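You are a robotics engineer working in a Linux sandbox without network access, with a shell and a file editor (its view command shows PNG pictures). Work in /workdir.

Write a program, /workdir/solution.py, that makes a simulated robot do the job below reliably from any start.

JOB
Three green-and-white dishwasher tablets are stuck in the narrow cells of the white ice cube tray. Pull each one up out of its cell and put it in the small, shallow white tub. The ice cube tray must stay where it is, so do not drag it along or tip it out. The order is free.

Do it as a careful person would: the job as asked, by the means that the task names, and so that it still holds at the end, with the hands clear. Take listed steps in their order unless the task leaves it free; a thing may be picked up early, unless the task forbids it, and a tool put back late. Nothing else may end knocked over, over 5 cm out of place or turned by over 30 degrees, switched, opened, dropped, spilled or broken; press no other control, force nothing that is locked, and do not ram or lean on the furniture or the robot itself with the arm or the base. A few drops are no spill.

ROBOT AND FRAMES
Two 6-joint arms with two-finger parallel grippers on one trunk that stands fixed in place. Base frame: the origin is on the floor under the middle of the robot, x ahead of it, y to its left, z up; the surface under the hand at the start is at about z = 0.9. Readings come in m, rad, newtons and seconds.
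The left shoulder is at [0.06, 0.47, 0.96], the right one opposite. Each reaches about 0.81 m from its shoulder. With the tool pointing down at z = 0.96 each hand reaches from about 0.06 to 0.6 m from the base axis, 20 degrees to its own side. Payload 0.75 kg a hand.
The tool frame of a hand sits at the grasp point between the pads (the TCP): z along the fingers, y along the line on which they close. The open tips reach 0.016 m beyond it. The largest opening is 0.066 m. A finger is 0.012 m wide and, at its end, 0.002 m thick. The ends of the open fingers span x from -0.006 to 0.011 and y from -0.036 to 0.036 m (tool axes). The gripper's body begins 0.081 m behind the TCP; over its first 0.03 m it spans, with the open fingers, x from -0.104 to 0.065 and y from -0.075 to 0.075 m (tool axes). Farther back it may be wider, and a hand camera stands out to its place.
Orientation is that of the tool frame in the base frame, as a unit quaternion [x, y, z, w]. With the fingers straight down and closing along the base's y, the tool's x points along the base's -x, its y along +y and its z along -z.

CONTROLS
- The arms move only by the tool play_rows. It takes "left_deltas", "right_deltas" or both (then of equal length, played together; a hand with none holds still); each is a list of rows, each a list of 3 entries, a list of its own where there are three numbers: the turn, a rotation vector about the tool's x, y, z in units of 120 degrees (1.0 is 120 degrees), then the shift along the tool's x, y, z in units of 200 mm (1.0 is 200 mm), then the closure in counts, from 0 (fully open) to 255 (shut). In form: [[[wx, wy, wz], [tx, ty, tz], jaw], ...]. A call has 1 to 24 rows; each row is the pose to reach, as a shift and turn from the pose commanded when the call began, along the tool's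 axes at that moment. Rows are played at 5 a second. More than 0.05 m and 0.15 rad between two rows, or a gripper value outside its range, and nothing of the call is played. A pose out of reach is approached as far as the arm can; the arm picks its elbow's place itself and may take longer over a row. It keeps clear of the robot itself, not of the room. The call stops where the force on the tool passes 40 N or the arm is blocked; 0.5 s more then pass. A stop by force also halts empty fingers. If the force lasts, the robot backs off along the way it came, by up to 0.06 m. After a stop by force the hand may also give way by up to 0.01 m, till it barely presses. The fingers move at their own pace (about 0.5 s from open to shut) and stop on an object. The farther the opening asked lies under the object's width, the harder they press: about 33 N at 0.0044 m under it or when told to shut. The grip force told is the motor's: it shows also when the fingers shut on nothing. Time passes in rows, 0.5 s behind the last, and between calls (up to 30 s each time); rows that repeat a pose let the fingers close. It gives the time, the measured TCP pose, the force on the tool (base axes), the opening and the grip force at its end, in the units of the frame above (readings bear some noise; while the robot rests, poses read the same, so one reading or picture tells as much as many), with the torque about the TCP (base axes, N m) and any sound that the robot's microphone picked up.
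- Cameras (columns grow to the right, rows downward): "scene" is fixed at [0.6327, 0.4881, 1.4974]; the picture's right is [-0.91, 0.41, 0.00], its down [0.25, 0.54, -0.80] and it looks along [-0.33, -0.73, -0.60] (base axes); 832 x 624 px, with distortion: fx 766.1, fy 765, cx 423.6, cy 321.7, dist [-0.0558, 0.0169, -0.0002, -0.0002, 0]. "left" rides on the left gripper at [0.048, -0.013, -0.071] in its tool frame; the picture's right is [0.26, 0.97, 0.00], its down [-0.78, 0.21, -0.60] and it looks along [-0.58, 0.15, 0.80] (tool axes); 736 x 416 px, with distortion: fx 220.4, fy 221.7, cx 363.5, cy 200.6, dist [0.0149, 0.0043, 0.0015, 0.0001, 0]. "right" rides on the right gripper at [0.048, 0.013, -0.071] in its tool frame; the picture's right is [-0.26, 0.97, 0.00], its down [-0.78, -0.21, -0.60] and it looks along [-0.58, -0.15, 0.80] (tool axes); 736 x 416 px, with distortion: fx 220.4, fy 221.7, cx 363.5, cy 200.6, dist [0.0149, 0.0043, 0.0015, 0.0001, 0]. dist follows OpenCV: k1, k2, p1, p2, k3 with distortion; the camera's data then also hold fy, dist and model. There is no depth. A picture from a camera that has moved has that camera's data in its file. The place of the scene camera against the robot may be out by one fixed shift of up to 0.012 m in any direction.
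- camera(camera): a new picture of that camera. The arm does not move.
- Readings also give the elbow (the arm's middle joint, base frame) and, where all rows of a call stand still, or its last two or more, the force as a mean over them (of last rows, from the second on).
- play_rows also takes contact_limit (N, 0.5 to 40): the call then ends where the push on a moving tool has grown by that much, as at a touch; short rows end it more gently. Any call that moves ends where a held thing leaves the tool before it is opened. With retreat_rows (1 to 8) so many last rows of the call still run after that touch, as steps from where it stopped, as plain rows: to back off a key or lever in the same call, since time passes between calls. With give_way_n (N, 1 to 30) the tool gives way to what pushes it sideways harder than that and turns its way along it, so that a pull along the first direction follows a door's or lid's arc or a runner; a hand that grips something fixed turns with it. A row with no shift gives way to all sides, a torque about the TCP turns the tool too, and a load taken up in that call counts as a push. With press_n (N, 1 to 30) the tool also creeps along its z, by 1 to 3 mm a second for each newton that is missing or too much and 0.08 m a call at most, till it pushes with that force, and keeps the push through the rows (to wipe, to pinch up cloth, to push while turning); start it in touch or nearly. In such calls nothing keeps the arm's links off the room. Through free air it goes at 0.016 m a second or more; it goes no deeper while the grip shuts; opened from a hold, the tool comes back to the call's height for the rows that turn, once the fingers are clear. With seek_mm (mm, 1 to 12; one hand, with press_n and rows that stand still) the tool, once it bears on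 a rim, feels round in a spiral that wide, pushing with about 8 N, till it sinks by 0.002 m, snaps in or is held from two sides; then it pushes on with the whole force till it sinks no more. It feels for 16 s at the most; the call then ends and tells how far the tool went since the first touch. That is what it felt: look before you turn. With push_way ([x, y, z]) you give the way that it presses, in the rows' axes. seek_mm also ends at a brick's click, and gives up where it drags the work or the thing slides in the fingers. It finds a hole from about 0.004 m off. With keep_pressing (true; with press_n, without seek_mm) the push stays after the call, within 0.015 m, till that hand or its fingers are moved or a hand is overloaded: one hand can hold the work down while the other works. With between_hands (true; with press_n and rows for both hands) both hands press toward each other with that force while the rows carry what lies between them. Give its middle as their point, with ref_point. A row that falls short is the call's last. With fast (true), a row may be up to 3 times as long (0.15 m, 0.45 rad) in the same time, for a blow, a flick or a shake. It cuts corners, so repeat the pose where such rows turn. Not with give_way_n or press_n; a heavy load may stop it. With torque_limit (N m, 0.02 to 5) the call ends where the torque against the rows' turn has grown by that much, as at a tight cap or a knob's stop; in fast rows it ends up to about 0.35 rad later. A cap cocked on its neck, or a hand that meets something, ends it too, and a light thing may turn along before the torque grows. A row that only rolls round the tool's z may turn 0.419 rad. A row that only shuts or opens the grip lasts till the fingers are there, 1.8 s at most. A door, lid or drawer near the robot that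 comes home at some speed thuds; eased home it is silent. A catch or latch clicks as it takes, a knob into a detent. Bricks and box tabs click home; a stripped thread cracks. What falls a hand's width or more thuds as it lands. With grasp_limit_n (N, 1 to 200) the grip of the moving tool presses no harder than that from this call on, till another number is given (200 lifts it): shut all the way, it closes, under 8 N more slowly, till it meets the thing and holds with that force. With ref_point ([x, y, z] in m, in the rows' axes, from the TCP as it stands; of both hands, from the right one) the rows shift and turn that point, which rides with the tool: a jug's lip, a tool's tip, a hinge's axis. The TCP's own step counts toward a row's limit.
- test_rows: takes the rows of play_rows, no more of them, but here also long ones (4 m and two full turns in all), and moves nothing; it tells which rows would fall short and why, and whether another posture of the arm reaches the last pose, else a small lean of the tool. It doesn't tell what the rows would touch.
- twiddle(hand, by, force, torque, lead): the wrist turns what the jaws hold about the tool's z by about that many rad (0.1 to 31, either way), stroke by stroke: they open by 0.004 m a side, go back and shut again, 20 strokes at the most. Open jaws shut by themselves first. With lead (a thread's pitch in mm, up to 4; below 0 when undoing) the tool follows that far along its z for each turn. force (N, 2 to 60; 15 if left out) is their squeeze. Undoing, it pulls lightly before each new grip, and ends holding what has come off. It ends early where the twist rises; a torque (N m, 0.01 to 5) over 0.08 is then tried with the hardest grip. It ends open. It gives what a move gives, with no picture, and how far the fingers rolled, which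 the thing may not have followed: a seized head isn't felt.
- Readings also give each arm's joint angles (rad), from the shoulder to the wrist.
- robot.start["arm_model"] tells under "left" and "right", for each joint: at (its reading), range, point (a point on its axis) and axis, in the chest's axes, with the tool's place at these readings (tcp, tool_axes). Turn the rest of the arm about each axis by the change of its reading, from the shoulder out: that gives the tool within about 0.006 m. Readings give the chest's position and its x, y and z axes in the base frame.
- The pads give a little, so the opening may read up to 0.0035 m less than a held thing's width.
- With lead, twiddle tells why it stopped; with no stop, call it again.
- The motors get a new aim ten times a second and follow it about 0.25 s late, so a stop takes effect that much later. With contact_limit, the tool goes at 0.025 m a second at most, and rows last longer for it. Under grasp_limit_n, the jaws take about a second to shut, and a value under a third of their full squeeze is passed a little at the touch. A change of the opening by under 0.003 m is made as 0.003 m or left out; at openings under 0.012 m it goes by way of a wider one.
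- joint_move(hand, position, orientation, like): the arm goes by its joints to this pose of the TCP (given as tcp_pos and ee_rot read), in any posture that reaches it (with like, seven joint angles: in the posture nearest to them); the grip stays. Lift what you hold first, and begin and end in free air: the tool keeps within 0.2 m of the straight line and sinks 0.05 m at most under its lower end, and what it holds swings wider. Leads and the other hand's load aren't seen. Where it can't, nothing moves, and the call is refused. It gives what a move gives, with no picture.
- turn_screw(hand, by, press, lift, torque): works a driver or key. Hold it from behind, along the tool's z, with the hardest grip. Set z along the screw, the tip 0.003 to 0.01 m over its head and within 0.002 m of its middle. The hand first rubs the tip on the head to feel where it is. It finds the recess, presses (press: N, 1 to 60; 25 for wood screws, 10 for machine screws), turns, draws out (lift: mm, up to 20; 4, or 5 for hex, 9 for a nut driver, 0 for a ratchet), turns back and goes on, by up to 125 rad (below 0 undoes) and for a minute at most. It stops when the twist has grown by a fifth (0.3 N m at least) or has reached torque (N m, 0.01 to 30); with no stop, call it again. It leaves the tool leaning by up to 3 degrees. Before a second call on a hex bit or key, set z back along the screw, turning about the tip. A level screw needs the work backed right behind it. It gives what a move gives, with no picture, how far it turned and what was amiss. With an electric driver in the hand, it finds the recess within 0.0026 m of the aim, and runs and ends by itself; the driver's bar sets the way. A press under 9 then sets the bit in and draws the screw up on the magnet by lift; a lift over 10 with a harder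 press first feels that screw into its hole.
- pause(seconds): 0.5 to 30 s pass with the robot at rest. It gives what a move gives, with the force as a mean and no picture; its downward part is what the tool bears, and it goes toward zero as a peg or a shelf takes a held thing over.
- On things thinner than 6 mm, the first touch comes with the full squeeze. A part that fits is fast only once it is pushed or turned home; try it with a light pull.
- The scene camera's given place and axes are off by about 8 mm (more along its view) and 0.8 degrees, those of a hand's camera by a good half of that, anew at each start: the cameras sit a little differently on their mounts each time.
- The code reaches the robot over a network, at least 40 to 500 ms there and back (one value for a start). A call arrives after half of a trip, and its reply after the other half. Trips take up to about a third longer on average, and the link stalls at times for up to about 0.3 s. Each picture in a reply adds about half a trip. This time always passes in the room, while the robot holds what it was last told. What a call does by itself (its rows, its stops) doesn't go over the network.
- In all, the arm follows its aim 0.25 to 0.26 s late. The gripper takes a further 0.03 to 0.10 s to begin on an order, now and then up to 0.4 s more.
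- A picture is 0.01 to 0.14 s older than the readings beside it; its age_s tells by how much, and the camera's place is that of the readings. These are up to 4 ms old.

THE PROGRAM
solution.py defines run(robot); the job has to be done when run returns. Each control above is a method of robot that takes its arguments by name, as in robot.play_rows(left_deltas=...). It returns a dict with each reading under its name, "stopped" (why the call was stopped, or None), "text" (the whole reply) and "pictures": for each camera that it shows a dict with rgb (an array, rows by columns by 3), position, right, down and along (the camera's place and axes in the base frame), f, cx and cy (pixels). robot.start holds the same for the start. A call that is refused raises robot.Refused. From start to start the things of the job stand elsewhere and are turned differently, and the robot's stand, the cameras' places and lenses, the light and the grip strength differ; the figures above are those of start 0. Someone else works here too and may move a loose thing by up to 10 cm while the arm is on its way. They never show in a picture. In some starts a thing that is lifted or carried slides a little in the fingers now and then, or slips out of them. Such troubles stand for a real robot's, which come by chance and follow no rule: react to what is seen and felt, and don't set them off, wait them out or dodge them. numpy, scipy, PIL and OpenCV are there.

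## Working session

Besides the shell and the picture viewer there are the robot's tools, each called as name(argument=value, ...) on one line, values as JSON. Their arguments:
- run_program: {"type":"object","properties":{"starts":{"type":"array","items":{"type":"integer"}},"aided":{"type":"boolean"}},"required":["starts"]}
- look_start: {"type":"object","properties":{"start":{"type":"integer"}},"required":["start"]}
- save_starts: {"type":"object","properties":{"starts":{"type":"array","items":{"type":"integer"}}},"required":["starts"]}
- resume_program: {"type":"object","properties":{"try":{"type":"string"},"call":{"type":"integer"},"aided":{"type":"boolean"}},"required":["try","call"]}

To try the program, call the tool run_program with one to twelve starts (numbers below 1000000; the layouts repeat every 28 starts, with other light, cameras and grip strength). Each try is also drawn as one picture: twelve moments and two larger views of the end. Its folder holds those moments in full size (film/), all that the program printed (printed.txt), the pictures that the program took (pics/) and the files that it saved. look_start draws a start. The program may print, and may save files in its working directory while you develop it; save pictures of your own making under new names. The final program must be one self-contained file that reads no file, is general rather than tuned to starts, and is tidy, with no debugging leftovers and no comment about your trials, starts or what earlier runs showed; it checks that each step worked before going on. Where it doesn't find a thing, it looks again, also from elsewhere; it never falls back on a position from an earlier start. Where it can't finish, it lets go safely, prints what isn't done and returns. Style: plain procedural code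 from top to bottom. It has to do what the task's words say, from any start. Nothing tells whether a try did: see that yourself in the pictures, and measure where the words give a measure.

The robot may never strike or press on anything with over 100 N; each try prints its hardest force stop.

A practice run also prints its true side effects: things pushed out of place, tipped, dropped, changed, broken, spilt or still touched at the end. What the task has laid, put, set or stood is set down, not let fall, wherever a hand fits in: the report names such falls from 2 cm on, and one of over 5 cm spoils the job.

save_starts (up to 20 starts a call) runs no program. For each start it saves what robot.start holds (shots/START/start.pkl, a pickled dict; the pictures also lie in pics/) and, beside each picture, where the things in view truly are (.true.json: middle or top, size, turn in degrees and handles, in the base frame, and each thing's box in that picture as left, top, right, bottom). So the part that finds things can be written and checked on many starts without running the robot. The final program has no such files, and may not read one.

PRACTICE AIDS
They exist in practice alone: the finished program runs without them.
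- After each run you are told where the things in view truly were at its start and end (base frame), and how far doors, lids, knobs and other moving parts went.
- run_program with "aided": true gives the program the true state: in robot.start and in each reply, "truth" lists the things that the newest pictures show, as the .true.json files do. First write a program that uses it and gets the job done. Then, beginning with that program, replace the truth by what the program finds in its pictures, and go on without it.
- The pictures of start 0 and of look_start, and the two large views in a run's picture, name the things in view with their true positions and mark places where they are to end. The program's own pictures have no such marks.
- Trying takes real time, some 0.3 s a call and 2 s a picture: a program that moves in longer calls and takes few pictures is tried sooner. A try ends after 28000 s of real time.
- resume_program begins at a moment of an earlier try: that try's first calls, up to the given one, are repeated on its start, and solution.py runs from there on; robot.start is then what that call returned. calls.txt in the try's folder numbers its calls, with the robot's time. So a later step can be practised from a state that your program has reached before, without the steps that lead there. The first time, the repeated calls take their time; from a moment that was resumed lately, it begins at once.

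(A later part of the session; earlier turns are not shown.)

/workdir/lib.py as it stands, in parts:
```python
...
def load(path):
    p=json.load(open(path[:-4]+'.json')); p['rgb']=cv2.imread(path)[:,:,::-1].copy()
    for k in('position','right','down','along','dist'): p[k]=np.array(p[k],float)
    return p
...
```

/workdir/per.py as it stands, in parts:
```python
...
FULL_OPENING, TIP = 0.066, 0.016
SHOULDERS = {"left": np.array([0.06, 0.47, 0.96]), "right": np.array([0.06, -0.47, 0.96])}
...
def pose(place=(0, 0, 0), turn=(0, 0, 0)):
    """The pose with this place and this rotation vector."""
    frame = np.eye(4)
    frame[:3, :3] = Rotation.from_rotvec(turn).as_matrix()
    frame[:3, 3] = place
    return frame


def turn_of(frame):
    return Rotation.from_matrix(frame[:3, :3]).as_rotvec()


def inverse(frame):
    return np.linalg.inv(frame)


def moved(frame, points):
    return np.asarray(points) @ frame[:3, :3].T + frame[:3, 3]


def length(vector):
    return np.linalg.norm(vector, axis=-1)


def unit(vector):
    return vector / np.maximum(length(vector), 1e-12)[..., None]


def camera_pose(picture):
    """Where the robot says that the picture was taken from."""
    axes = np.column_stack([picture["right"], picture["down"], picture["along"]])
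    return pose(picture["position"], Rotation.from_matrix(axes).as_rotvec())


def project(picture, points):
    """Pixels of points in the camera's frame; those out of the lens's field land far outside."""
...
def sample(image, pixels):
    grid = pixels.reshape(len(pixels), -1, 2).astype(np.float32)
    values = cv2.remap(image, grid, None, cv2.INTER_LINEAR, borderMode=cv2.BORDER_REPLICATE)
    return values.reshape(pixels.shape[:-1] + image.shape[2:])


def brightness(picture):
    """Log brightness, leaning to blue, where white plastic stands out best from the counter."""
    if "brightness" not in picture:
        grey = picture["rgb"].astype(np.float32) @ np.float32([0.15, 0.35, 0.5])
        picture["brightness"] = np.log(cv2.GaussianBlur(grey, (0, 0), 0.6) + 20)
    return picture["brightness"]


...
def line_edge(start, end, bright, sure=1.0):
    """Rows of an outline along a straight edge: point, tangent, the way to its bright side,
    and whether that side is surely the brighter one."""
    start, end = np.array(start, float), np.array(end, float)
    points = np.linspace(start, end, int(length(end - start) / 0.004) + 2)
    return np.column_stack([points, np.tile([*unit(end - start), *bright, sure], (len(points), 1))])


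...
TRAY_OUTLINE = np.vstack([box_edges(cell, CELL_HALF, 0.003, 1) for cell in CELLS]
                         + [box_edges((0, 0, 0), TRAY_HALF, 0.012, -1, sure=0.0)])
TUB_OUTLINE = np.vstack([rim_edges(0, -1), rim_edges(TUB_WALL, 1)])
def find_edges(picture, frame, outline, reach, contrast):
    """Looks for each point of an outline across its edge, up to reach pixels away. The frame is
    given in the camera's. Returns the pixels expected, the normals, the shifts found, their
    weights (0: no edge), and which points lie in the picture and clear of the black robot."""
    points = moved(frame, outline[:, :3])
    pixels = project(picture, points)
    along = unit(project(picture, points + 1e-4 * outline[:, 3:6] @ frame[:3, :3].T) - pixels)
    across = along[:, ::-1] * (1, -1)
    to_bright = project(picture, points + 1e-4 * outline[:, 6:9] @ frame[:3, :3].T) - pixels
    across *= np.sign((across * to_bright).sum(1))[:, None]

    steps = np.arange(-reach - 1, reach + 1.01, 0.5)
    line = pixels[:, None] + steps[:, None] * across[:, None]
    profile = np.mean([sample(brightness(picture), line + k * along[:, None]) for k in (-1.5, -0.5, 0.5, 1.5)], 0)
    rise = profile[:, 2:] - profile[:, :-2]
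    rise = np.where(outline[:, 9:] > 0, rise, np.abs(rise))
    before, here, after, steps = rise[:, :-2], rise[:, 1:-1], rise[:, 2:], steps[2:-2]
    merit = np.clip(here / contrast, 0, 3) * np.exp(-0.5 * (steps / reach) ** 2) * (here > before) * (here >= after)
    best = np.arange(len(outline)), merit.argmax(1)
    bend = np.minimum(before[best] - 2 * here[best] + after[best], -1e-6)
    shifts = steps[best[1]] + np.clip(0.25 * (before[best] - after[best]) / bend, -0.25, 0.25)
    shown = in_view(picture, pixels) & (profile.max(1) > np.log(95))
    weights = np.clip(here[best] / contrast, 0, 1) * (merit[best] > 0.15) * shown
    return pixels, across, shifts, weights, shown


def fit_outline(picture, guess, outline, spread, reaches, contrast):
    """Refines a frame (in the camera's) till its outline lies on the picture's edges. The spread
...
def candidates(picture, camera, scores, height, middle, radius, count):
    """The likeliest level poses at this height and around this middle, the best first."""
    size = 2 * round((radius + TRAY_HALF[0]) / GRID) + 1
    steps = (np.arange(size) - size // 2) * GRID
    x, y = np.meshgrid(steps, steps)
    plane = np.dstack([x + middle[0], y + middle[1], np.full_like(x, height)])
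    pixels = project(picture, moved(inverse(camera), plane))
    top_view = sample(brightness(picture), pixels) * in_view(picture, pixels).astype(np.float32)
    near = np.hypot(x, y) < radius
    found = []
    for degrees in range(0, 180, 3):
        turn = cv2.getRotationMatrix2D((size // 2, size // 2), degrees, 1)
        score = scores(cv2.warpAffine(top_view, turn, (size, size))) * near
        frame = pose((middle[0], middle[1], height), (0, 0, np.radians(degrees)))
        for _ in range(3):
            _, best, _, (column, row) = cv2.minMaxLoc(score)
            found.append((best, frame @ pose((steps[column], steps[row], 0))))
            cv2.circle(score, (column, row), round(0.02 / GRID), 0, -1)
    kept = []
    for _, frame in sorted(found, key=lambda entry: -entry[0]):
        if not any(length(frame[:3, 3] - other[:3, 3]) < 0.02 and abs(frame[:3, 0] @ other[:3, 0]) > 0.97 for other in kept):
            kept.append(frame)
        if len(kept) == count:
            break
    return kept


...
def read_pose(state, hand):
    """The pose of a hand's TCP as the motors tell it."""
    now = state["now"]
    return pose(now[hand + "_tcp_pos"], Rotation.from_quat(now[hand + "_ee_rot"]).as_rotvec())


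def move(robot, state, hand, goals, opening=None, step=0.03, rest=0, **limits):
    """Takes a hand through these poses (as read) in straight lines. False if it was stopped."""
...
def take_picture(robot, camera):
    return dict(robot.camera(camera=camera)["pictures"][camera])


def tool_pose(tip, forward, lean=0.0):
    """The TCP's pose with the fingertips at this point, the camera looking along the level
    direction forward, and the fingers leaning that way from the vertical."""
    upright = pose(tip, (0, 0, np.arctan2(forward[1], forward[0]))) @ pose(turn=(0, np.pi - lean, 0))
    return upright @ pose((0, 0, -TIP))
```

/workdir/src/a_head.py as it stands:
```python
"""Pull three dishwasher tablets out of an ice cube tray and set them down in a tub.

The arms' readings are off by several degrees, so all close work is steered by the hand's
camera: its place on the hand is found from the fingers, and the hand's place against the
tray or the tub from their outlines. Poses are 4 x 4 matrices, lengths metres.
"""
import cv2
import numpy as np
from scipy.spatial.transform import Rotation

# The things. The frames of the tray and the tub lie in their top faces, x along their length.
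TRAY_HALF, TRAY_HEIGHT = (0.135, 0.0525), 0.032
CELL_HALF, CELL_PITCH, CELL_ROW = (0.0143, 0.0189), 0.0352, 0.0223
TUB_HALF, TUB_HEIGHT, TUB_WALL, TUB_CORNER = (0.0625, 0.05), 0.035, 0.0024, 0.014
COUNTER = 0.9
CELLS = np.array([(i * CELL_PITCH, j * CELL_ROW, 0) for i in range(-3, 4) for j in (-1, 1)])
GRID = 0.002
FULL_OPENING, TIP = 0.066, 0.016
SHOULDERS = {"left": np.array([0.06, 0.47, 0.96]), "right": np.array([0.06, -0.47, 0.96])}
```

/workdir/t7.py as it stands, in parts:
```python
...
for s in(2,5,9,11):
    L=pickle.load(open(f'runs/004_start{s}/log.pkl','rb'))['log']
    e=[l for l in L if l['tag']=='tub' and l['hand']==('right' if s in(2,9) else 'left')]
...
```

```bash
cd /workdir; python3 - <<'E'
import re
s=open('src/b_geom.py').read()
s=s.replace('"""Log brightness, leaning','"""Brightness, leaning').replace("np.log(cv2.GaussianBlur(grey, (0, 0), 0.6) + 20)","cv2.GaussianBlur(grey, (0, 0), 0.6)")
open('src/b_geom.py','w').write(s)
s=open('src/c_outline.py').read()
s=s.replace("rise = profile[:, 2:] - profile[:, :-2]","rise = (profile[:, 2:] - profile[:, :-2]) / (profile.max(1, keepdims=True) + 20)").replace("np.log(95)","75")
open('src/c_outline.py','w').write(s)
s=open('src/d_search.py').read()
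s=s.replace("sample(brightness(picture), pixels) * in_view","np.log(sample(brightness(picture), pixels) + 20) * in_view")
open('src/d_search.py','w').write(s)
E
cat src/a_head.py src/b_geom.py src/c_outline.py src/d_search.py src/e_motion.py > per.py; cat > t9.py <<'E'
from per import *
import pickle
from scipy.optimize import least_squares
from scipy.sparse import lil_matrix
from lib import load
NOM={'right':pose((0.048,0.013,-0.0705),np.radians([-25.7,-33.35,100.78])),'left':pose((0.048,-0.013,-0.0705),np.radians([-31.25,-24.0,72.42]))}
pics=[]
for s in(0,2,3,5,9,11):
    for l in pickle.load(open(f'runs/004_start{s}/log.pkl','rb'))['log']:
        w={'f66':.066,'f44':.066*(1-85/255),'f22':.066*(1-170/255),'high':.066}.get(l['tag'])
        if w: pics.append(dict(key=(s,l['hand']),p=l['pic'],w=w))
for s in range(28):
    if s not in(0,2,3,5,9,11): pics.append(dict(key=(s,'left'),p=load(f'shots/{s}/pics/000_left.png'),w=.066))
# per side: hw, t, bx, by, tx, ty, y0, dz(A-B), x0, z0, ytwist
m0=np.array([.0048,.002,.36,.09,.18,.42,.0005,0,0,0,0])
def lines(m,w,s):
    hw,t,bx,by,tx,ty,y0,dz,x0,z0,tw=m[:11] if s<0 else m[11:22]
    y=w/2*(1+m[22])+y0
    A=np.array([x0+hw,s*(y+tw),TIP+z0+dz]);B=np.array([x0-hw,s*(y-tw),TIP+z0-dz]);A2=A+(0,s*t,0)
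    db=np.array([-bx,s*by,-1]);dt=np.array([tx,s*ty,-1])
    return [(A+(B-A)*0.2,A+(B-A)*0.8,(0,0,1),5),(B+db*.002,B+db*.04,(0,-s,0),16),(A2+dt*.002,A2+dt*.028,(1,0,0.3),12)]
def outline(m,w):
    return np.vstack([np.column_stack([np.linspace(a,b,n),np.tile([*unit(b-a),*br,1],(n,1))]) for s in(-1,1) for a,b,br,n in lines(m,w,s)])
def coarse(p,F,ol):
    g=np.minimum(cv2.GaussianBlur(brightness(p),(0,0),1.5),130)
    st=np.arange(-0.014,0.0141,0.001);sh=np.stack(np.meshgrid(st,st,st),-1).reshape(-1,1,3)
    ol=ol[::2];px,ac,*_=find_edges(p,F,ol,2,0.1)
    uv=project(p,moved(F,ol[:,:3]+sh))
    sc=(sample(g,uv+2*ac)-sample(g,uv-2*ac)).mean(1)
    return F@pose(sh[sc.argmax(),0])
m=np.r_[m0,m0,0];keys=sorted({q['key'] for q in pics});mounts={}
for k in keys:
    q=[q for q in pics if q['key']==k and q['w']==.066][-1];ol=outline(m,.066)
    F=coarse(q['p'],inverse(NOM[k[1]]),ol)
    F,a,b=fit_outline(q['p'],F,ol,(.006,.006,.006,.005,.005,.005),(6,4,3,2),0.12);D=NOM[k[1]]@F
    mounts[k]=np.r_[turn_of(D),D[:3,3]]
x=np.r_[m,np.concatenate([mounts[k] for k in keys])]
def frame(x,k):
    v=x[23+6*keys.index(k):][:6];return inverse(NOM[k[1]])@pose(v[3:],v[:3])
for reach in(5,3,2,2):
    for q in pics:
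        px,ac,sh,w,_=find_edges(q['p'],frame(x,q['key']),outline(x[:23],q['w']),reach,0.12);q.update(f=px+ac*sh[:,None],ac=ac,wt=(w>0.9)*1.)
    def res(x):
        ols={w:outline(x[:23],w)[:,:3] for w in {q['w'] for q in pics}}
        r=[((q['f']-project(q['p'],moved(frame(x,q['key']),ols[q['w']])))*q['ac']).sum(1)*q['wt']/0.3 for q in pics]
        return np.r_[np.concatenate(r),(x[23:].reshape(-1,6)/[.005,.005,.005,.004,.004,.004]).ravel(),(x[8]+x[19])/1e-5,(x[9]+x[20])/1e-5]
    n=len(pics[0]['f']);S=lil_matrix((len(res(x)),len(x)));S[:,:23]=1
    for i,q in enumerate(pics): j=23+6*keys.index(q['key']);S[i*n:(i+1)*n,j:j+6]=1
    for j in range(len(x)-23): S[len(pics)*n+j,23+j]=1
    sc=np.r_[np.tile([1e-3,1e-3,.03,.03,.03,.03,1e-3,1e-3,1e-3,1e-3,1e-3],2),.01,np.tile([5e-3]*3+[1e-3]*3,len(keys))]
    o=least_squares(res,x,jac_sparsity=S,x_scale=sc,loss='soft_l1',f_scale=2,max_nfev=25,tr_options=dict(atol=1e-10,btol=1e-10));x=o.x
    r=o.fun[:len(pics)*n].reshape(len(pics),n)*0.3
    print(reach,np.sqrt((r[r!=0]**2).mean()),np.median(abs(r[r!=0])))
np.set_printoptions(suppress=True,linewidth=200)
print(x[:11].round(5),x[11:22].round(5),x[22],sep='\n')
V=x[23:].reshape(-1,6)
for h in NOM:
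    v=V[[k[1]==h for k in keys]];print(h,(v.mean(0)*1000).round(1),(v.std(0)*1000).round(1),(abs(v).max(0)*1000).round(1))
print((r.sum(0)/np.maximum((r!=0).sum(0),1)).round(1))
pickle.dump((x,keys),open('fingers.pkl','wb'))
E
time python3 t9.py
```

```text
5 0.46442863595915795 0.08494990561225965
3 0.2462418561396513 0.0786852747233447
2 0.17004370964216575 0.07649556955584834
2 0.17116742265664572 0.0768094189060051
[0.00483 0.00194 0.36293 0.10027 0.20133 0.43347 0.00053 0.00002 0.00004 0.00002 0.00002]
[ 0.00476  0.00219  0.36539  0.10438  0.20333  0.43394 -0.00052  0.00007 -0.00004 -0.00002  0.00002]
-0.006761226851473494
right [-7.8  0.3 -4.   0.5  0.8  1.1] [3.1 2.7 4.7 2.7 3.4 3.5] [12.   4.7 12.4  4.4  7.3  5. ]
left [ 2.2 -0.1  0.3  2.8 -0.1  0.7] [4.8 4.8 5.9 3.4 2.5 5.2] [10.2 13.4 11.8  9.5  5.3 10.9]
[-0.   0.  -0.  -0.   0.   0.   0.   0.   0.  -0.  -0.  -0.  -0.  -0.1 -0.  -0.  -0.   0.  -0.  -0.   0.  -0.   0.   0.  -0.  -0.   0.   0.  -0.  -0.  -0.   0.  -0.   0.   0.   0.  -0.   0.   0.
  0.1 -0.  -0.  -0.  -0.  -0.  -0.  -0.  -0.  -0.  -0.  -0.  -0.   0.   0.  -0.1 -0.   0.1  0.   0.   0.   0.  -0.  -0.  -0.   0.  -0. ]
real	0m9.676s
user	0m9.373s
sys	0m0.608s
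```

```bash
cd /workdir; cat > src/f_fingers.py <<'E'


# ---------------------------------------------------------------- the hand's camera against its fingers

def finger_outline(opening):
    """The straight edges of the two black fingers near their tips, in the tool's frame."""
    edges = []
    for s in (-1, 1):
        near = np.array([TIP_HALF_WIDTH, s * opening / 2, TIP])
        far = near * (-1, 1, 1)
        outer = near + (0, s * 0.0021, 0)
        far_edge, outer_edge = np.array([-0.364, s * 0.102, -1]), np.array([0.202, s * 0.434, -1])
        end = line_edge(0.8 * near + 0.2 * far, 0.2 * near + 0.8 * far, (0, 0, 1))
        edges += [end, end,
                  line_edge(far + 0.002 * far_edge, far + 0.04 * far_edge, (0, -s, 0)),
                  line_edge(outer + 0.002 * outer_edge, outer + 0.028 * outer_edge, (1, 0, 0.3))]
    return np.vstack(edges)


def find_mount(picture, nominal):
    """The camera's pose in the tool's frame, from a picture with fully open fingers, or None."""
    outline, guess = finger_outline(FULL_OPENING), inverse(nominal)
    across = find_edges(picture, guess, outline, 2, 0.12)[1]
    image = np.minimum(cv2.GaussianBlur(brightness(picture), (0, 0), 1.5), 130)
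    steps = np.arange(-0.015, 0.0151, 0.001)
    shifts = np.stack(np.meshgrid(steps, steps, steps), -1).reshape(-1, 1, 3)
    pixels = project(picture, moved(guess, outline[:, :3] + shifts))
    merit = (sample(image, pixels + 2 * across) - sample(image, pixels - 2 * across)).mean(1)
    tool, on_edge, shown = fit_outline(picture, guess @ pose(shifts[merit.argmax(), 0]), outline,
                                       [0.005] * 6, (6, 4, 3, 2, 1), 0.12)
    return inverse(tool) if on_edge * shown > 0.75 else None
E
echo "TIP_HALF_WIDTH = 0.0048" >> src/a_head.py
cat src/a_head.py src/b_geom.py src/c_outline.py src/d_search.py src/e_motion.py src/f_fingers.py > per.py; cat > t10.py <<'E'
from per import *
import pickle
np.set_printoptions(suppress=True,linewidth=200)
rng=np.random.default_rng(0)
def multi(p,F0,ol,con,sp):
    best=None
    for k in range(60):
        G=pose(turn=rng.normal(0,0.035,3)*(k>0))@pose(rng.normal(0,0.004,3))@F0
        r=fit_outline(p,G,ol,sp,(10,8,6,4,3,2),con)
        if best is None or r[1]*r[2]**.5>best[1]*best[2]**.5: best=r
        if best[1]>0.88: break
    return fit_outline(p,best[0],ol,sp,(3,2,2),con)
for s in(0,2,3,5,9,11):
    D=pickle.load(open(f'runs/004_start{s}/log.pkl','rb'))
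    W={k:pose((*D[k]['centre'][:2],z),(0,0,np.radians(D[k]['yaw']))) for k,z in(('tray',.932),('tub',.935))}
    for h in('right','left'):
        L=[l for l in D['log'] if l['cam']==h];nom=inverse(L[1]['tcp'])@camera_pose(L[1]['pic'])
        M=find_mount(L[1]['pic'],nom);M2=find_mount(L[0]['pic'],nom)
        print(s,h,'mount',None if M is None else ((M-nom)[:3,3]*1000).round(1),'tip diff',None if M2 is None or M is None else ((moved(inverse(M2),[0,0,TIP])-moved(inverse(M),[0,0,TIP]))*1000).round(2))
        if M is None:M=M2
        E=np.eye(4)
        for l in L:
            if l['tag'] in('high','f66','tub'):
                k='tub' if l['tag']=='tub' else 'tray'
                F,q,v=multi(l['pic'],inverse(l['tcp']@E@M)@W[k],TUB_OUTLINE if k=='tub' else TRAY_OUTLINE,0.025 if k=='tub' else 0.05,(.07,.07,.2,.05,.05,.03))
                true=W[k]@inverse(F)@inverse(M);E=inverse(l['tcp'])@true
                print('     %-4s q%.2f v%.2f'%(l['tag'],q,v),'tip err world',((moved(true,[0,0,TIP])-moved(l['tcp'],[0,0,TIP]))*1000).round(1),'rot tool',np.degrees(turn_of(E)).round(1),'rot world',np.degrees(turn_of(true@inverse(l['tcp']))).round(1))
E
time python3 t10.py
```

```text
0 right mount None tip diff NoneTraceback (most recent call last):
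  File "/workdir/t10.py", line 25, in <module>
    F,q,v=multi(l['pic'],inverse(l['tcp']@E@M)@W[k],TUB_OUTLINE if k=='tub' else TRAY_OUTLINE,0.025 if k=='tub' else 0.05,(.07,.07,.2,.05,.05,.03))
                                 ~~~~~~~~~~^~
ValueError: matmul: Input operand 1 does not have enough dimensions (has 0, gufunc core with signature (n?,k),(k,m?)->(n?,m?) requires 1)

real	0m0.814s
user	0m0.773s
sys	0m0.219s
```

```bash
cd /workdir; python3 - <<'E'
s=open('src/f_fingers.py').read()
s=s.replace("""    tool, on_edge, shown = fit_outline(picture, guess @ pose(shifts[merit.argmax(), 0]), outline,
                                       [0.005] * 6, (6, 4, 3, 2, 1), 0.12)
    return inverse(tool) if on_edge * shown > 0.75 else None
""","""    tool = fit_outline(picture, guess @ pose(shifts[merit.argmax(), 0]), outline, [0.005] * 6, (6, 4, 3, 2, 1), 0.12)[0]
    _, _, misses, weights, _ = find_edges(picture, tool, outline, 2, 0.12)
    seen = (weights > 0.9) & (np.abs(misses) < 0.7)
    return inverse(tool), min(finger.mean() for finger in np.split(seen, 2))
""").replace("fully open fingers, or None.","fully open fingers, and the share\n    of its outline that the worse finger shows.")
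open('src/f_fingers.py','w').write(s)
s=open('t10.py').read()
s=s.replace("M=find_mount(L[1]['pic'],nom);M2=find_mount(L[0]['pic'],nom)","M,q1=find_mount(L[1]['pic'],nom);M2,q2=find_mount(L[0]['pic'],nom)").replace("print(s,h,'mount',","print(s,h,'%.2f %.2f'%(q1,q2),'mount',").replace("if M is None:M=M2","if q2>q1:M=M2")
open('t10.py','w').write(s)
E
cat src/a_head.py src/b_geom.py src/c_outline.py src/d_search.py src/e_motion.py src/f_fingers.py > per.py; time python3 t10.py
```

```text
0 right 0.41 0.00 mount [ 3.4 -2.6 -4.8] tip diff [-2.46  1.92 -7.79]
     high q0.90 v0.93 tip err world [-9.7  5.6 -3.1] rot tool [-1.6  3.1  0.8] rot world [ 3.   2.  -0.3]
     f66  q0.83 v0.86 tip err world [-9.1  5.4 -1.7] rot tool [-1.5  3.   1.6] rot world [ 3.1  1.8 -1.2]
     tub  q0.77 v1.00 tip err world [-2.3 -2.7  5. ] rot tool [-1.7 -1.1  2.6] rot world [ 2.8  1.5 -0.9]
     tub  q0.62 v0.90 tip err world [-2.2 -2.3  2.5] rot tool [-1.7 -2.1  2.9] rot world [ 3.7  1.  -1.1]
0 left 0.93 0.78 mount [ 1.  -2.  -7.8] tip diff [-0.    0.06 -0.19]
     high q0.93 v0.92 tip err world [-4.3 -1.6 -1.1] rot tool [-2.  -2.  -1.3] rot world [ 0.3 -2.5  1.8]
     f66  q0.83 v0.76 tip err world [-4.4 -1.7 -1.3] rot tool [-1.9 -2.2 -0.8] rot world [ 0.4 -2.8  1.2]
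     tub  q0.66 v0.75 tip err world [-3.9 -1.2 -0.1] rot tool [-3.  -1.2  0. ] rot world [ 1.4 -2.8  0.9]
     tub  q0.72 v0.84 tip err world [-3.2  0.1 -1.6] rot tool [-1.7 -1.8 -0.2] rot world [-0.  -2.3  0.8]
2 right 0.67 0.22 mount [-0.6  4.3 -5.7] tip diff [-0.06  0.    0.11]
     high q0.95 v0.99 tip err world [ 4.4 -7.9 -2.7] rot tool [-1.8  0.7  4.7] rot world [-2.7  1.7 -4. ]
     f66  q0.92 v0.83 tip err world [ 4.3 -7.7 -2.2] rot tool [-1.8  0.9  4.5] rot world [-2.5  1.2 -4.1]
     tub  q0.71 v0.84 tip err world [-2.1 -1.1 -2.7] rot tool [2.4 2.6 4.5] rot world [-1.7  1.9 -5.1]
     tub  q0.67 v0.85 tip err world [-1.2 -5.1 -5.1] rot tool [1.1 1.2 4.2] rot world [ 0.1  1.6 -4.2]
2 left 0.81 0.26 mount [ 2.3 -0.5  4.1] tip diff [ 0.04  0.38 -0.32]
     high q0.96 v0.64 tip err world [-4.1 -3.9  2.1] rot tool [ 1.  -2.2  0.4] rot world [-2.2 -0.9 -0.7]
     f66  q0.93 v0.67 tip err world [-4.  -3.9 -0.3] rot tool [ 1.  -2.   0.3] rot world [-2.  -0.8 -0.4]
     tub  q0.70 v1.00 tip err world [-2.9 -0.7  2.4] rot tool [ 1.1 -2.  -0.3] rot world [-2.2 -0.7 -0.4]
     tub  q0.59 v0.85 tip err world [-4.6 -1.2  2.9] rot tool [ 0.3 -2.2 -0.3] rot world [-1.8 -1.3  0. ]
3 right 0.52 0.00 mount [-5.   1.9  1.1] tip diff [-0.96  0.6  -3.19]
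     high q0.88 v0.47 tip err world [-3.4  5.5 -1.4] rot tool [-0.  -1.5  0.4] rot world [-0.7 -1.3 -0.4]
     f66  q0.89 v0.59 tip err world [-2.4  4.3 -1.4] rot tool [-0.1 -1.1  0.3] rot world [-0.5 -1.  -0.3]
     tub  q0.77 v0.77 tip err world [-2.7 -0.5 -1.8] rot tool [ 1.  -1.4  0.5] rot world [ 0.3 -1.6 -0.8]
     tub  q0.69 v0.74 tip err world [-3.1 -0.5 -0.7] rot tool [ 1.2 -1.3  0.5] rot world [ 0.1 -1.6 -0.9]
3 left 0.89 0.48 mount [-1.6  4.4  1.1] tip diff [-0.01  0.07 -0.2 ]
     high q0.84 v0.61 tip err world [-5.3 -0.3  2.4] rot tool [ 0.3 -1.7  3.9] rot world [-0.4 -1.9 -3.8]
     f66  q0.82 v0.63 tip err world [-4.7 -1.   0.5] rot tool [ 0.3 -1.2  3.8] rot world [-0.4 -1.1 -3.8]
     tub  q0.60 v1.00 tip err world [-4.2  0.5  3. ] rot tool [ 0.1 -0.4  3.8] rot world [ 1.3 -2.1 -2.9]
     tub  q0.47 v0.75 tip err world [-4.7  0.8  0.8] rot tool [ 0.4 -1.5  3.6] rot world [ 0.4 -2.7 -2.8]
5 right 1.00 0.93 mount [ 3.3  1.  -6.7] tip diff [-0.02 -0.01  0.06]
     high q0.91 v0.63 tip err world [-4.6 -1.2 -1.2] rot tool [-1.7  0.5 -2.5] rot world [0.7 0.7 2.9]
     f66  q0.67 v0.66 tip err world [-4.2 -2.  -1. ] rot tool [-1.6  0.6 -2.1] rot world [0.9 0.9 2.4]
     tub  q0.71 v1.00 tip err world [ 0.3 -5.3  1.1] rot tool [-1.7 -0.2 -1.6] rot world [0.3 0.1 2.3]
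     tub  q0.34 v1.00 tip err world [-1.1 -4.9  0.2] rot tool [-0.8 -1.5 -1.9] rot world [ 0.7 -1.5  2. ]
5 left 0.89 0.93 mount [-5.3  3.6  5.9] tip diff [0.01 0.   0.04]
     high q0.88 v0.47 tip err world [-3.9  1.9 -0.6] rot tool [-0.7  1.3  0.5] rot world [ 0.4  1.5 -0.3]
     f66  q0.75 v0.52 tip err world [-3.9  2.1  0.1] rot tool [-0.7  1.7  0.2] rot world [0.1 1.8 0. ]
     tub  q0.55 v0.97 tip err world [-2.7  5.   0.4] rot tool [ 1.   0.4 -0.5] rot world [-0.6  1.  -0.1]
     tub  q0.65 v0.74 tip err world [-1.8  5.8 -0.9] rot tool [ 1.6  0.1 -0.8] rot world [-1.3  1.3 -0.1]
9 right 0.70 0.52 mount [-3.3 -6.7  3.3] tip diff [ 0.03 -0.06  0.09]
     high q0.97 v0.51 tip err world [-2.8 -2.4 -0.1] rot tool [ 1.4 -0.4 -1.8] rot world [-1.9 -0.5  1.3]
     f66  q0.95 v0.55 tip err world [-2.7 -1.6 -0.2] rot tool [ 1.1  0.1 -2.3] rot world [-1.6  0.   2. ]
     tub  q0.68 v1.00 tip err world [-1.6 -3.5 -1.9] rot tool [ 0.4  0.9 -2.1] rot world [-1.7 -0.5  1.5]
     tub  q0.52 v0.85 tip err world [-2.9 -3.8 -0.7] rot tool [ 1.6  1.3 -2.3] rot world [-2.8 -1.   0.9]
9 left 0.85 0.81 mount [-0.5 -4.5 -2.1] tip diff [-0.01  0.   -0.04]
     high q0.94 v0.71 tip err world [-3.9 -7.7  1.6] rot tool [-2.5 -5.5 -2. ] rot world [ 1.2 -5.7  2.6]
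     f66  q0.85 v0.60 tip err world [-3.1 -8.5  0.7] rot tool [-1.9 -6.  -0.9] rot world [ 1.9 -6.   1.2]
     tub  q0.79 v0.83 tip err world [-1.6 -5.   1.4] rot tool [-4.6 -1.8  2. ] rot world [ 2.6 -4.7 -0.1]
     tub  q0.72 v0.85 tip err world [-3.8 -6.3  0.4] rot tool [-5.1 -2.7  2. ] rot world [ 2.3 -5.7  0.4]
11 right 1.00 0.93 mount [-0.6  0.8 -2.5] tip diff [ 0.01  0.02 -0.04]
     high q0.98 v0.61 tip err world [-5.9 -8.6  0.3] rot tool [-2.5  2.8  3.5] rot world [ 2.   4.  -2.6]
     f66  q0.95 v0.60 tip err world [-5.6 -8.   1.4] rot tool [-2.5  2.9  4. ] rot world [ 1.9  4.  -3.4]
     tub  q0.76 v0.89 tip err world [-2.2 -8.8  2.3] rot tool [-3.   2.   4.1] rot world [ 2.1  4.6 -2. ]
     tub  q0.54 v0.80 tip err world [-2.1 -5.5 -1.1] rot tool [-2.3  1.1  3.7] rot world [ 2.2  3.4 -2. ]
11 left 0.74 0.89 mount [-2.4 -0.4 -1.3] tip diff [ 0.   -0.01 -0.09]
     high q0.95 v0.54 tip err world [ -6.  -11.    5.6] rot tool [ 3.8 -3.1 -0.9] rot world [-2.4 -4.4 -0.2]
     f66  q0.92 v0.67 tip err world [ -5.6 -12.3   3.9] rot tool [ 3.9 -3.   0.1] rot world [-2.2 -4.3 -0.9]
     tub  q0.67 v0.93 tip err world [-7.2 -5.4  5.4] rot tool [-0.8 -4.1  0.3] rot world [-2.2 -3.5  0.3]
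     tub  q0.62 v0.83 tip err world [-8.3 -6.4  6.2] rot tool [-0.5 -3.7  0.4] rot world [-2.1 -3.1 -0.1]
real	0m32.303s
user	0m31.150s
sys	0m1.469s
```

```bash
cd /workdir
cat > exp_grasp.py <<'E'

import pickle
np.set_printoptions(suppress=True,precision=1)
def tip_of(frame): return moved(frame,(0,0,TIP))
def turned_at_tip(frame,turn):
    tip=tip_of(frame); return pose(tip)@turn@pose(-tip)@frame
def run(robot):
    state={'now':robot.start,'jaw':{'left':0,'right':0}}
    things=robot.start['truth']
    g=lambda n:[t for t in things if t['name']==n]
    tray,tub,tabs=g('ice cube tray')[0],g('tablet tub')[0],g('dishwasher tablet')
    log=[]
    def snap(c,tag):
        p=take_picture(robot,c);log.append(dict(tag=tag,hand=h,cam=c,pic=dict(p),tcp=read_pose(state,h)));return p
    def park(h):
        s=1 if h=='left' else -1
        move(robot,state,h,[tool_pose((0.13,0.22*s,1.09),(0.3,-s))],step=0.04)
    def tr():
        return [(t['name'][-4:],t['centre'],t['yaw'],t['tilt']) for t in robot.camera(camera='scene')['truth'] if t['name'] in('ice cube tray','dishwasher tablet')]
    park('left');h='right';S=SHOULDERS[h]
    W=pose((*tray['centre'][:2],.932),(0,0,np.radians(tray['yaw'])))
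    tabs=[moved(inverse(W),t['centre']) for t in sorted(tabs,key=lambda t:length(t['centre']-S))]
    E=np.eye(4);M=None
    true=lambda:turned_at_tip(read_pose(state,h),E)
    def go(goals,**kw): return move(robot,state,h,[turned_at_tip(x,inverse(E)) for x in goals],**kw)
    def locate(p,wide=False):
        nonlocal E,W
        C=true()@M;gs=[W]
        if wide: gs=candidates(p,C,tray_scores,W[2,3],W[:2,3],0.06,4)
        gs=[x if x[:3,0]@W[:3,0]>0 else x@pose(turn=(0,0,np.pi)) for x in gs]
        F,q,v=max((fit_outline(p,inverse(C)@x,TRAY_OUTLINE,(.07,.07,.2,.05,.05,.03),(8,6,4,3,2,1.5) if wide else (5,3,2,1.5),0.05) for x in gs),key=lambda r:r[1])
        rd=read_pose(state,h);seen=rd@M@F
        E=np.eye(4);E[:3,:3]=W[:3,:3]@seen[:3,:3].T
        W=true()@M@F
        return q,v
    for n,P in enumerate(tabs):
        d=W[:2,1]*np.sign(W[:2,1]@(moved(W,P)-S)[:2]);lean=[0.0,0.15,0.35][n]
        goal=lambda z:tool_pose(moved(W,(P[0]+0.0005,P[1],z+TIP_HALF_WIDTH*np.sin(lean))),d,lean)
        go([goal(0.08)],opening=0.066,rest=1);p=snap(h,'hover')
        if M is None:
            M,q=find_mount(p,inverse(read_pose(state,h))@camera_pose(p));print('mount',q)
        print('hover',locate(p,True),np.degrees(turn_of(E)))
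        def show(tag):
            q,v=locate(snap(h,tag));e=inverse(goal(0))@true()
            print(tag,'q%.2f'%q,(moved(inverse(W),tip_of(true()))-moved(inverse(W),tip_of(goal(0))))*1000,np.degrees(turn_of(e)),state['now'][h+'_wrist_force'],state['now'][h+'_gripper_width'],state['now']['stopped'] or '',state['now']['clock'])
        for z in(0.035,0.016,0.006,0.003,0.001):
            go([goal(z)],opening=0.028,step=0.01,rest=1);show('z%d'%(z*1000))
        if n==0:
            for k in range(4):
                go([pose((0,0,-0.001))@true()],rest=1);show('touch')
            go([goal(0.008)],rest=1);show('up')
            go([goal(0.003)],rest=1);show('z3');go([goal(0.001)],rest=1);show('z1')
        go([],opening=0,rest=2,grasp_limit_n=20);show('shut');print(state['now'][h+'_finger_force'])
        go([pose((0,0,0.012))@true()],step=0.004,rest=1);show('lift');print(tr())
        go([goal(0.05)],step=0.01,rest=1);show('lift2')
        Pt=np.array(tub['centre']);d2=unit((Pt-S)[:2]);side=np.array([-d2[1],d2[0]])*(n-1)*0.025
        for th in range(0,70):
            t=np.radians(th)
            if length(np.r_[Pt[:2]+side-(0.02+0.216*np.sin(t))*d2,0.99+0.216*np.cos(t)]-S)<0.59:break
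        go([tool_pose((*(Pt[:2]+side-0.09*d2),1.01),d2,t)],step=0.02,rest=1);snap(h,'tub')
        zt=W[2,3]-0.032+0.003+0.029*np.cos(t-lean)+0.013*np.sin(t-lean)+0.003
        go([tool_pose((*(Pt[:2]+side-0.025*d2),0.985),d2,t)],step=0.02,rest=1);snap(h,'tub')
        go([tool_pose((*(Pt[:2]+side-0.025*d2),zt),d2,t)],step=0.01,rest=1);snap(h,'tub');print('place',th,(tip_of(true())[2]-zt)*1000,state['now'][h+'_gripper_width'],tr())
        go([],opening=0.035,rest=2);snap(h,'rel')
        go([tool_pose((*(Pt[:2]+side-0.09*d2),1.02),d2,t)],step=0.02);snap(h,'after')
    park(h);snap('scene','end')
    pickle.dump(dict(log=log,tray=tray,tub=tub,tabs=tabs),open('log.pkl','wb'))
E
cat per.py exp_grasp.py > solution.py
```

```text
(no output)
```

run_program(starts=[11], aided=true)

```text
start 11: the program ran to its end; ended at 97 s after 107 calls; force stops 0; side effects: none; picture: runs/005_start11/film.png
truly, at the start (base frame, m): dishwasher tablet middle [0.377, -0.092, 0.922], turned 63.0 degrees; tablet tub middle [0.565, -0.015, 0.917], turned 180.0 degrees; dishwasher tablet middle [0.348, -0.028, 0.922], turned 64.0 degrees; dishwasher tablet middle [0.319, 0.036, 0.922], turned 67.0 degrees; ice cube tray middle [0.33, -0.031, 0.916], turned 114.0 degrees; egg cup middle [0.37, 0.25, 0.931], turned -90.0 degrees; hob power key middle [0.304, -0.42, 0.906], slid to -0.0 (shut 0.0, open 0.002); hob minus key middle [0.304, -0.46, 0.906], slid to -0.0 (shut 0.0, open 0.002); hob plus key middle [0.304, -0.5, 0.906], slid to -0.0 (shut 0.0, open 0.002); kettle lid middle [0.628, 0.284, 1.078], turned -104.0 degrees; kettle switch middle [0.64, 0.166, 0.938], turned to -0.0 degrees (shut 0.0, open 14.0); kettle middle [0.631, 0.294, 1.039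], turned -104.0 degrees; saucepan lid middle [0.685, -0.335, 1.021], turned -115.0 degrees; cream dishwasher programme dial middle [0.257, 0.305, 0.739], turned to 90.0 degrees (shut 0.0, open 135.0)
truly, at the end (base frame, m): dishwasher tablet middle [0.571, -0.042, 0.922], turned -151.0 degrees; tablet tub middle [0.57, -0.025, 0.917], turned -170.0 degrees; dishwasher tablet middle [0.545, -0.057, 0.922], turned 159.0 degrees; dishwasher tablet middle [0.53, -0.026, 0.922], turned 162.0 degrees; ice cube tray middle [0.329, -0.03, 0.916], turned 113.0 degrees; egg cup middle [0.37, 0.25, 0.931], turned -90.0 degrees; hob power key middle [0.304, -0.42, 0.906], slid to -0.0 (shut 0.0, open 0.002); hob minus key middle [0.304, -0.46, 0.906], slid to -0.0 (shut 0.0, open 0.002); hob plus key middle [0.304, -0.5, 0.906], slid to -0.0 (shut 0.0, open 0.002); cream dishwasher programme dial middle [0.257, 0.305, 0.739], turned to 90.0 degrees (shut 0.0, open 135.0); hob one zone key middle [0.304, -0.56, 0.906], slid to -0.0 (shut 0.0, open 0.002)
truly, parts that move: hob power key slides from 0 (shut) to 2 (open) mm: -0 at the start, -0 to -0 on the way, -0 at the end; hob minus key slides from 0 (shut) to 2 (open) mm: -0 at the start, -0 to -0 on the way, -0 at the end; hob plus key slides from 0 (shut) to 2 (open) mm: -0 at the start, -0 to -0 on the way, -0 at the end; kettle switch turns from 0 (shut) to 14 (open) degrees: -0 at the start, -0 to -0 on the way, -0 at the end; cream dishwasher programme dial turns from 0 (shut) to 135 (open) degrees: 90 at the start, 90 to 90 on the way, 90 at the end; top narrow drawer slides from 0 (shut) to 400 (open) mm: 0 at the start, 0 to 0 on the way, 0 at the end; second narrow drawer slides from 0 (shut) to 400 (open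) mm: 0 at the start, 0 to 0 on the way, 0 at the end; hob one zone key slides from 0 (shut) to 2 (open) mm: -0 at the start, -0 to -0 on the way, -0 at the end
'blet', [0.32, 0.035, 0.922], 72.0, 90), ('tray', [0.329, -0.03, 0.916], 113.0, 0)]
lift2 q0.90 [-0.5  0.  46.1] [ 0.2  0.8 -0.6] [1.0, 1.8, -2.5] 0.0143  28.1
place 31 32.406104298883356 0.014 [('blet', [0.572, -0.053, 0.957], -139.0, 90), ('blet', [0.346, -0.027, 0.922], 70.0, 90), ('blet', [0.32, 0.035, 0.922], 72.0, 90), ('tray', [0.329, -0.03, 0.916], 113.0, 0)]
hover (np.float64(0.9528907922912205), np.float64(0.7556634304207119)) [ 1.3  4.4 -1.4]
z35 q0.94 [ 2.2  1.6 39.1] [0.4 0.3 0.7] [2.1, 3.8, 5.9] 0.0281  43.6
z16 q0.90 [ 1.  -0.9 16.5] [ 0.1 -0.1  0.5] [1.1, 4.3, 6.9] 0.0281  45.3
z6 q0.85 [-0.4  0.5  1.6] [0.1 0.  0. ] [3.4, 7.6, 4.7] 0.0281  46.8
z3 q0.85 [-0.9  0.2  1.5] [ 0.2  0.  -0. ] [-3.5, -5.1, -2.0] 0.0281  48.0
z1 q0.85 [-0.9  0.2  1.5] [ 0.1  0.  -0. ] [-3.6, -6.3, -0.5] 0.0281  49.4
shut q0.85 [0.3 0.4 3.6] [-0.1  0.2 -0. ] [-5.0, -8.0, 0.6] 0.014  51.1
18.4
lift q0.89 [-0.1  0.8  9.5] [0.1 0.4 0. ] [-8.3, -13.8, -5.5] 0.014  53.0
[('blet', [0.567, -0.032, 0.922], -163.0, 90), ('blet', [0.346, -0.028, 0.928], 56.0, 90), ('blet', [0.32, 0.035, 0.922], 66.0, 90), ('tray', [0.329, -0.03, 0.916], 113.0, 0)]
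lift2 q0.92 [-0.1  1.2 42.1] [ 0.3  0.9 -0.6] [-3.4, -6.8, -7.3] 0.014  55.3
place 31 4.075933811941712 0.0143 [('blet', [0.593, -0.02, 0.922], -139.0, 90), ('blet', [0.558, -0.035, 0.927], -146.0, 87), ('blet', [0.32, 0.035, 0.922], 66.0, 90), ('tray', [0.329, -0.03, 0.916], 113.0, 0)]
hover (np.float64(0.911522633744856), np.float64(0.7864077669902912)) [ 0.8  4.7 -1.7]
z35 q0.88 [ 0.9 -0.3 40.2] [ 0.1 -0.5  0.6] [0.1, 3.9, 6.9] 0.0281  71.3
z16 q0.81 [ 0.6 -0.5 14. ] [ 0.4 -0.1  0.4] [1.5, 4.3, 6.0] 0.0281  73.0
z6 q0.81 [ 0.8 -0.4  7.5] [0.4 0.2 0.1] [0.9, 3.5, 7.0] 0.0281  74.2
z3 q0.81 [0.3 0.5 0.1] [ 0.  -0.3 -0.2] [5.1, 16.8, 11.9] 0.0281  75.5
z1 q0.79 [0.1 0.5 0.2] [-0.3  0.  -0. ] [-2.9, -1.2, 3.8] 0.0278  76.8
shut q0.77 [-3.2  0.4  0.4] [-0.1  0.4  0.1] [-1.4, -5.6, 3.2] 0.014  78.5
18.0
lift q0.82 [-3.2  1.2  3.2] [ 0.4  0.8 -0. ] [-5.1, -13.8, -5.5] 0.014  80.4
[('blet', [0.58, -0.036, 0.922], -148.0, 90), ('blet', [0.554, -0.05, 0.922], 152.0, 90), ('blet', [0.32, 0.034, 0.925], 4.0, 90), ('tray', [0.329, -0.03, 0.916], 113.0, 0)]
lift2 q0.91 [ 0.   0.6 46.3] [ 0.1  0.7 -0.6] [-3.3, -11.8, -8.0] 0.014  82.7
place 31 3.955158293119543 0.014 [('blet', [0.58, -0.036, 0.922], -153.0, 90), ('blet', [0.553, -0.05, 0.922], 166.0, 90), ('blet', [0.536, -0.021, 0.928], -134.0, 91), ('tray', [0.329, -0.03, 0.916], 113.0, 0)]
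```

```bash
cd /workdir; head -22 runs/005_start11/printed.txt | cut -c1-200; cat > t7.py <<'E'
import pickle,cv2,numpy as np,sys
L=pickle.load(open(sys.argv[1]+'/log.pkl','rb'))['log']
print([(i,l['tag']) for i,l in enumerate(L)])
E
python3 t7.py runs/005_start11
cat > showlog.py <<'E'
import pickle,cv2,numpy as np,sys
L=pickle.load(open(sys.argv[1]+'/log.pkl','rb'))['log'];ims=[]
for i in sys.argv[2:]:
    l=L[int(i)];im=l['pic']['rgb'][:,:,::-1]
    im=im[0:300,160:560].copy() if l['cam']!='scene' else cv2.resize(im,(400,300),interpolation=cv2.INTER_AREA)
    cv2.putText(im,f"{i} {l['tag']}",(5,290),0,0.6,(0,0,255),2);ims.append(im)
while len(ims)%4: ims.append(ims[0]*0)
cv2.imwrite('pics/m.png',np.vstack([np.hstack(ims[k:k+4]) for k in range(0,len(ims),4)]))
E
python3 showlog.py runs/005_start11 12 13 14 15 16 17 18 19 20 30 31 32 33 34 45 48
```

```text
mount 1.0
hover (np.float64(0.9377510040160643), np.float64(0.8058252427184466)) [ 1.6  4.  -2.4]
z35 q0.96 [-0.5 -1.6 35.3] [-0.4 -0.7  0.8] [2.0, 2.4, 6.1] 0.0281  7.3
z16 q0.96 [ 0.9 -0.8 16.5] [0.3 0.1 0.1] [2.3, 2.3, 5.8] 0.0281  8.8
z6 q0.93 [ 1.3 -1.6  4.8] [0.3 0.  0.1] [2.5, 2.2, 5.9] 0.0281  10.3
z3 q0.93 [ 0.8 -0.6  0.1] [ 0.2 -0.3 -0.2] [10.0, 14.0, 10.4] 0.0278  11.6
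z1 q0.92 [ 0.8 -0.6  0.2] [-0.2 -0.1 -0.2] [12.1, 15.9, 10.7] 0.0278  13.1
touch q0.91 [ 0.8 -0.6  0.2] [-0.3 -0.3 -0.2] [10.9, 15.0, 10.9] 0.0278  14.5
touch q0.93 [ 0.8 -0.6  0.2] [-0.3 -0.3 -0.3] [9.9, 15.4, 12.3] 0.0278  15.8
touch q0.89 [ 0.8 -0.6  0.3] [-0.4 -0.3 -0.3] [8.7, 12.7, 12.0] 0.0278  17.1
touch q0.95 [ 0.8 -0.6  0.3] [-0.5 -0.4 -0.3] [9.5, 14.2, 13.0] 0.0278  18.3
up q0.91 [-0.   1.3  4.5] [ 0.   0.7 -0.3] [-11.2, -14.3, -4.5] 0.0281  19.6
z3 q0.93 [ 0.2 -0.3  4.6] [-0.   0.3  0.1] [0.1, 0.3, 4.3] 0.0281  20.9
z1 q0.91 [-0.1 -0.6  0.2] [ 0.  -0.   0.2] [7.6, 9.4, 10.5] 0.0281  22.2
shut q0.50 [-1.2 -0.3  0.1] [ 0.1 -0.1 -0.8] [3.8, 5.4, 6.4] 0.0143  23.9
18.5
lift q0.89 [-3.4  0.4  5.5] [ 0.5  0.3 -0.8] [-7.5, -8.5, -5.8] 0.0143  25.8
[('blet', [0.375, -0.095, 0.928], -52.0, 91), ('blet', [0.346, -0.027, 0.922], 70.0, 90), ('blet', [0.32, 0.035, 0.922], 72.0, 90), ('tray', [0.329, -0.03, 0.916], 113.0, 0)]
lift2 q0.90 [-0.5  0.  46.1] [ 0.2  0.8 -0.6] [1.0, 1.8, -2.5] 0.0143  28.1
place 31 32.406104298883356 0.014 [('blet', [0.572, -0.053, 0.957], -139.0, 90), ('blet', [0.346, -0.027, 0.922], 70.0, 90), ('blet', [0.32, 0.035, 0.922], 72.0, 90), ('tray', [0.329, -0.03, 0.916], 1
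hover (np.float64(0.9528907922912205), np.float64(0.7556634304207119)) [ 1.3  4.4 -1.4]
z35 q0.94 [ 2.2  1.6 39.1] [0.4 0.3 0.7] [2.1, 3.8, 5.9] 0.0281  43.6
[(0, 'hover'), (1, 'z35'), (2, 'z16'), (3, 'z6'), (4, 'z3'), (5, 'z1'), (6, 'touch'), (7, 'touch'), (8, 'touch'), (9, 'touch'), (10, 'up'), (11, 'z3'), (12, 'z1'), (13, 'shut'), (14, 'lift'), (15, 'lift2'), (16, 'tub'), (17, 'tub'), (18, 'tub'), (19, 'rel'), (20, 'after'), (21, 'hover'), (22, 'z35'), (23, 'z16'), (24, 'z6'), (25, 'z3'), (26, 'z1'), (27, 'shut'), (28, 'lift'), (29, 'lift2'), (30, 'tub'), (31, 'tub'), (32, 'tub'), (33, 'rel'), (34, 'after'), (35, 'hover'), (36, 'z35'), (37, 'z16'), (38, 'z6'), (39, 'z3'), (40, 'z1'), (41, 'shut'), (42, 'lift'), (43, 'lift2'), (44, 'tub'), (45, 'tub'), (46, 'tub'), (47, 'rel'), (48, 'after'), (49, 'end')]
```

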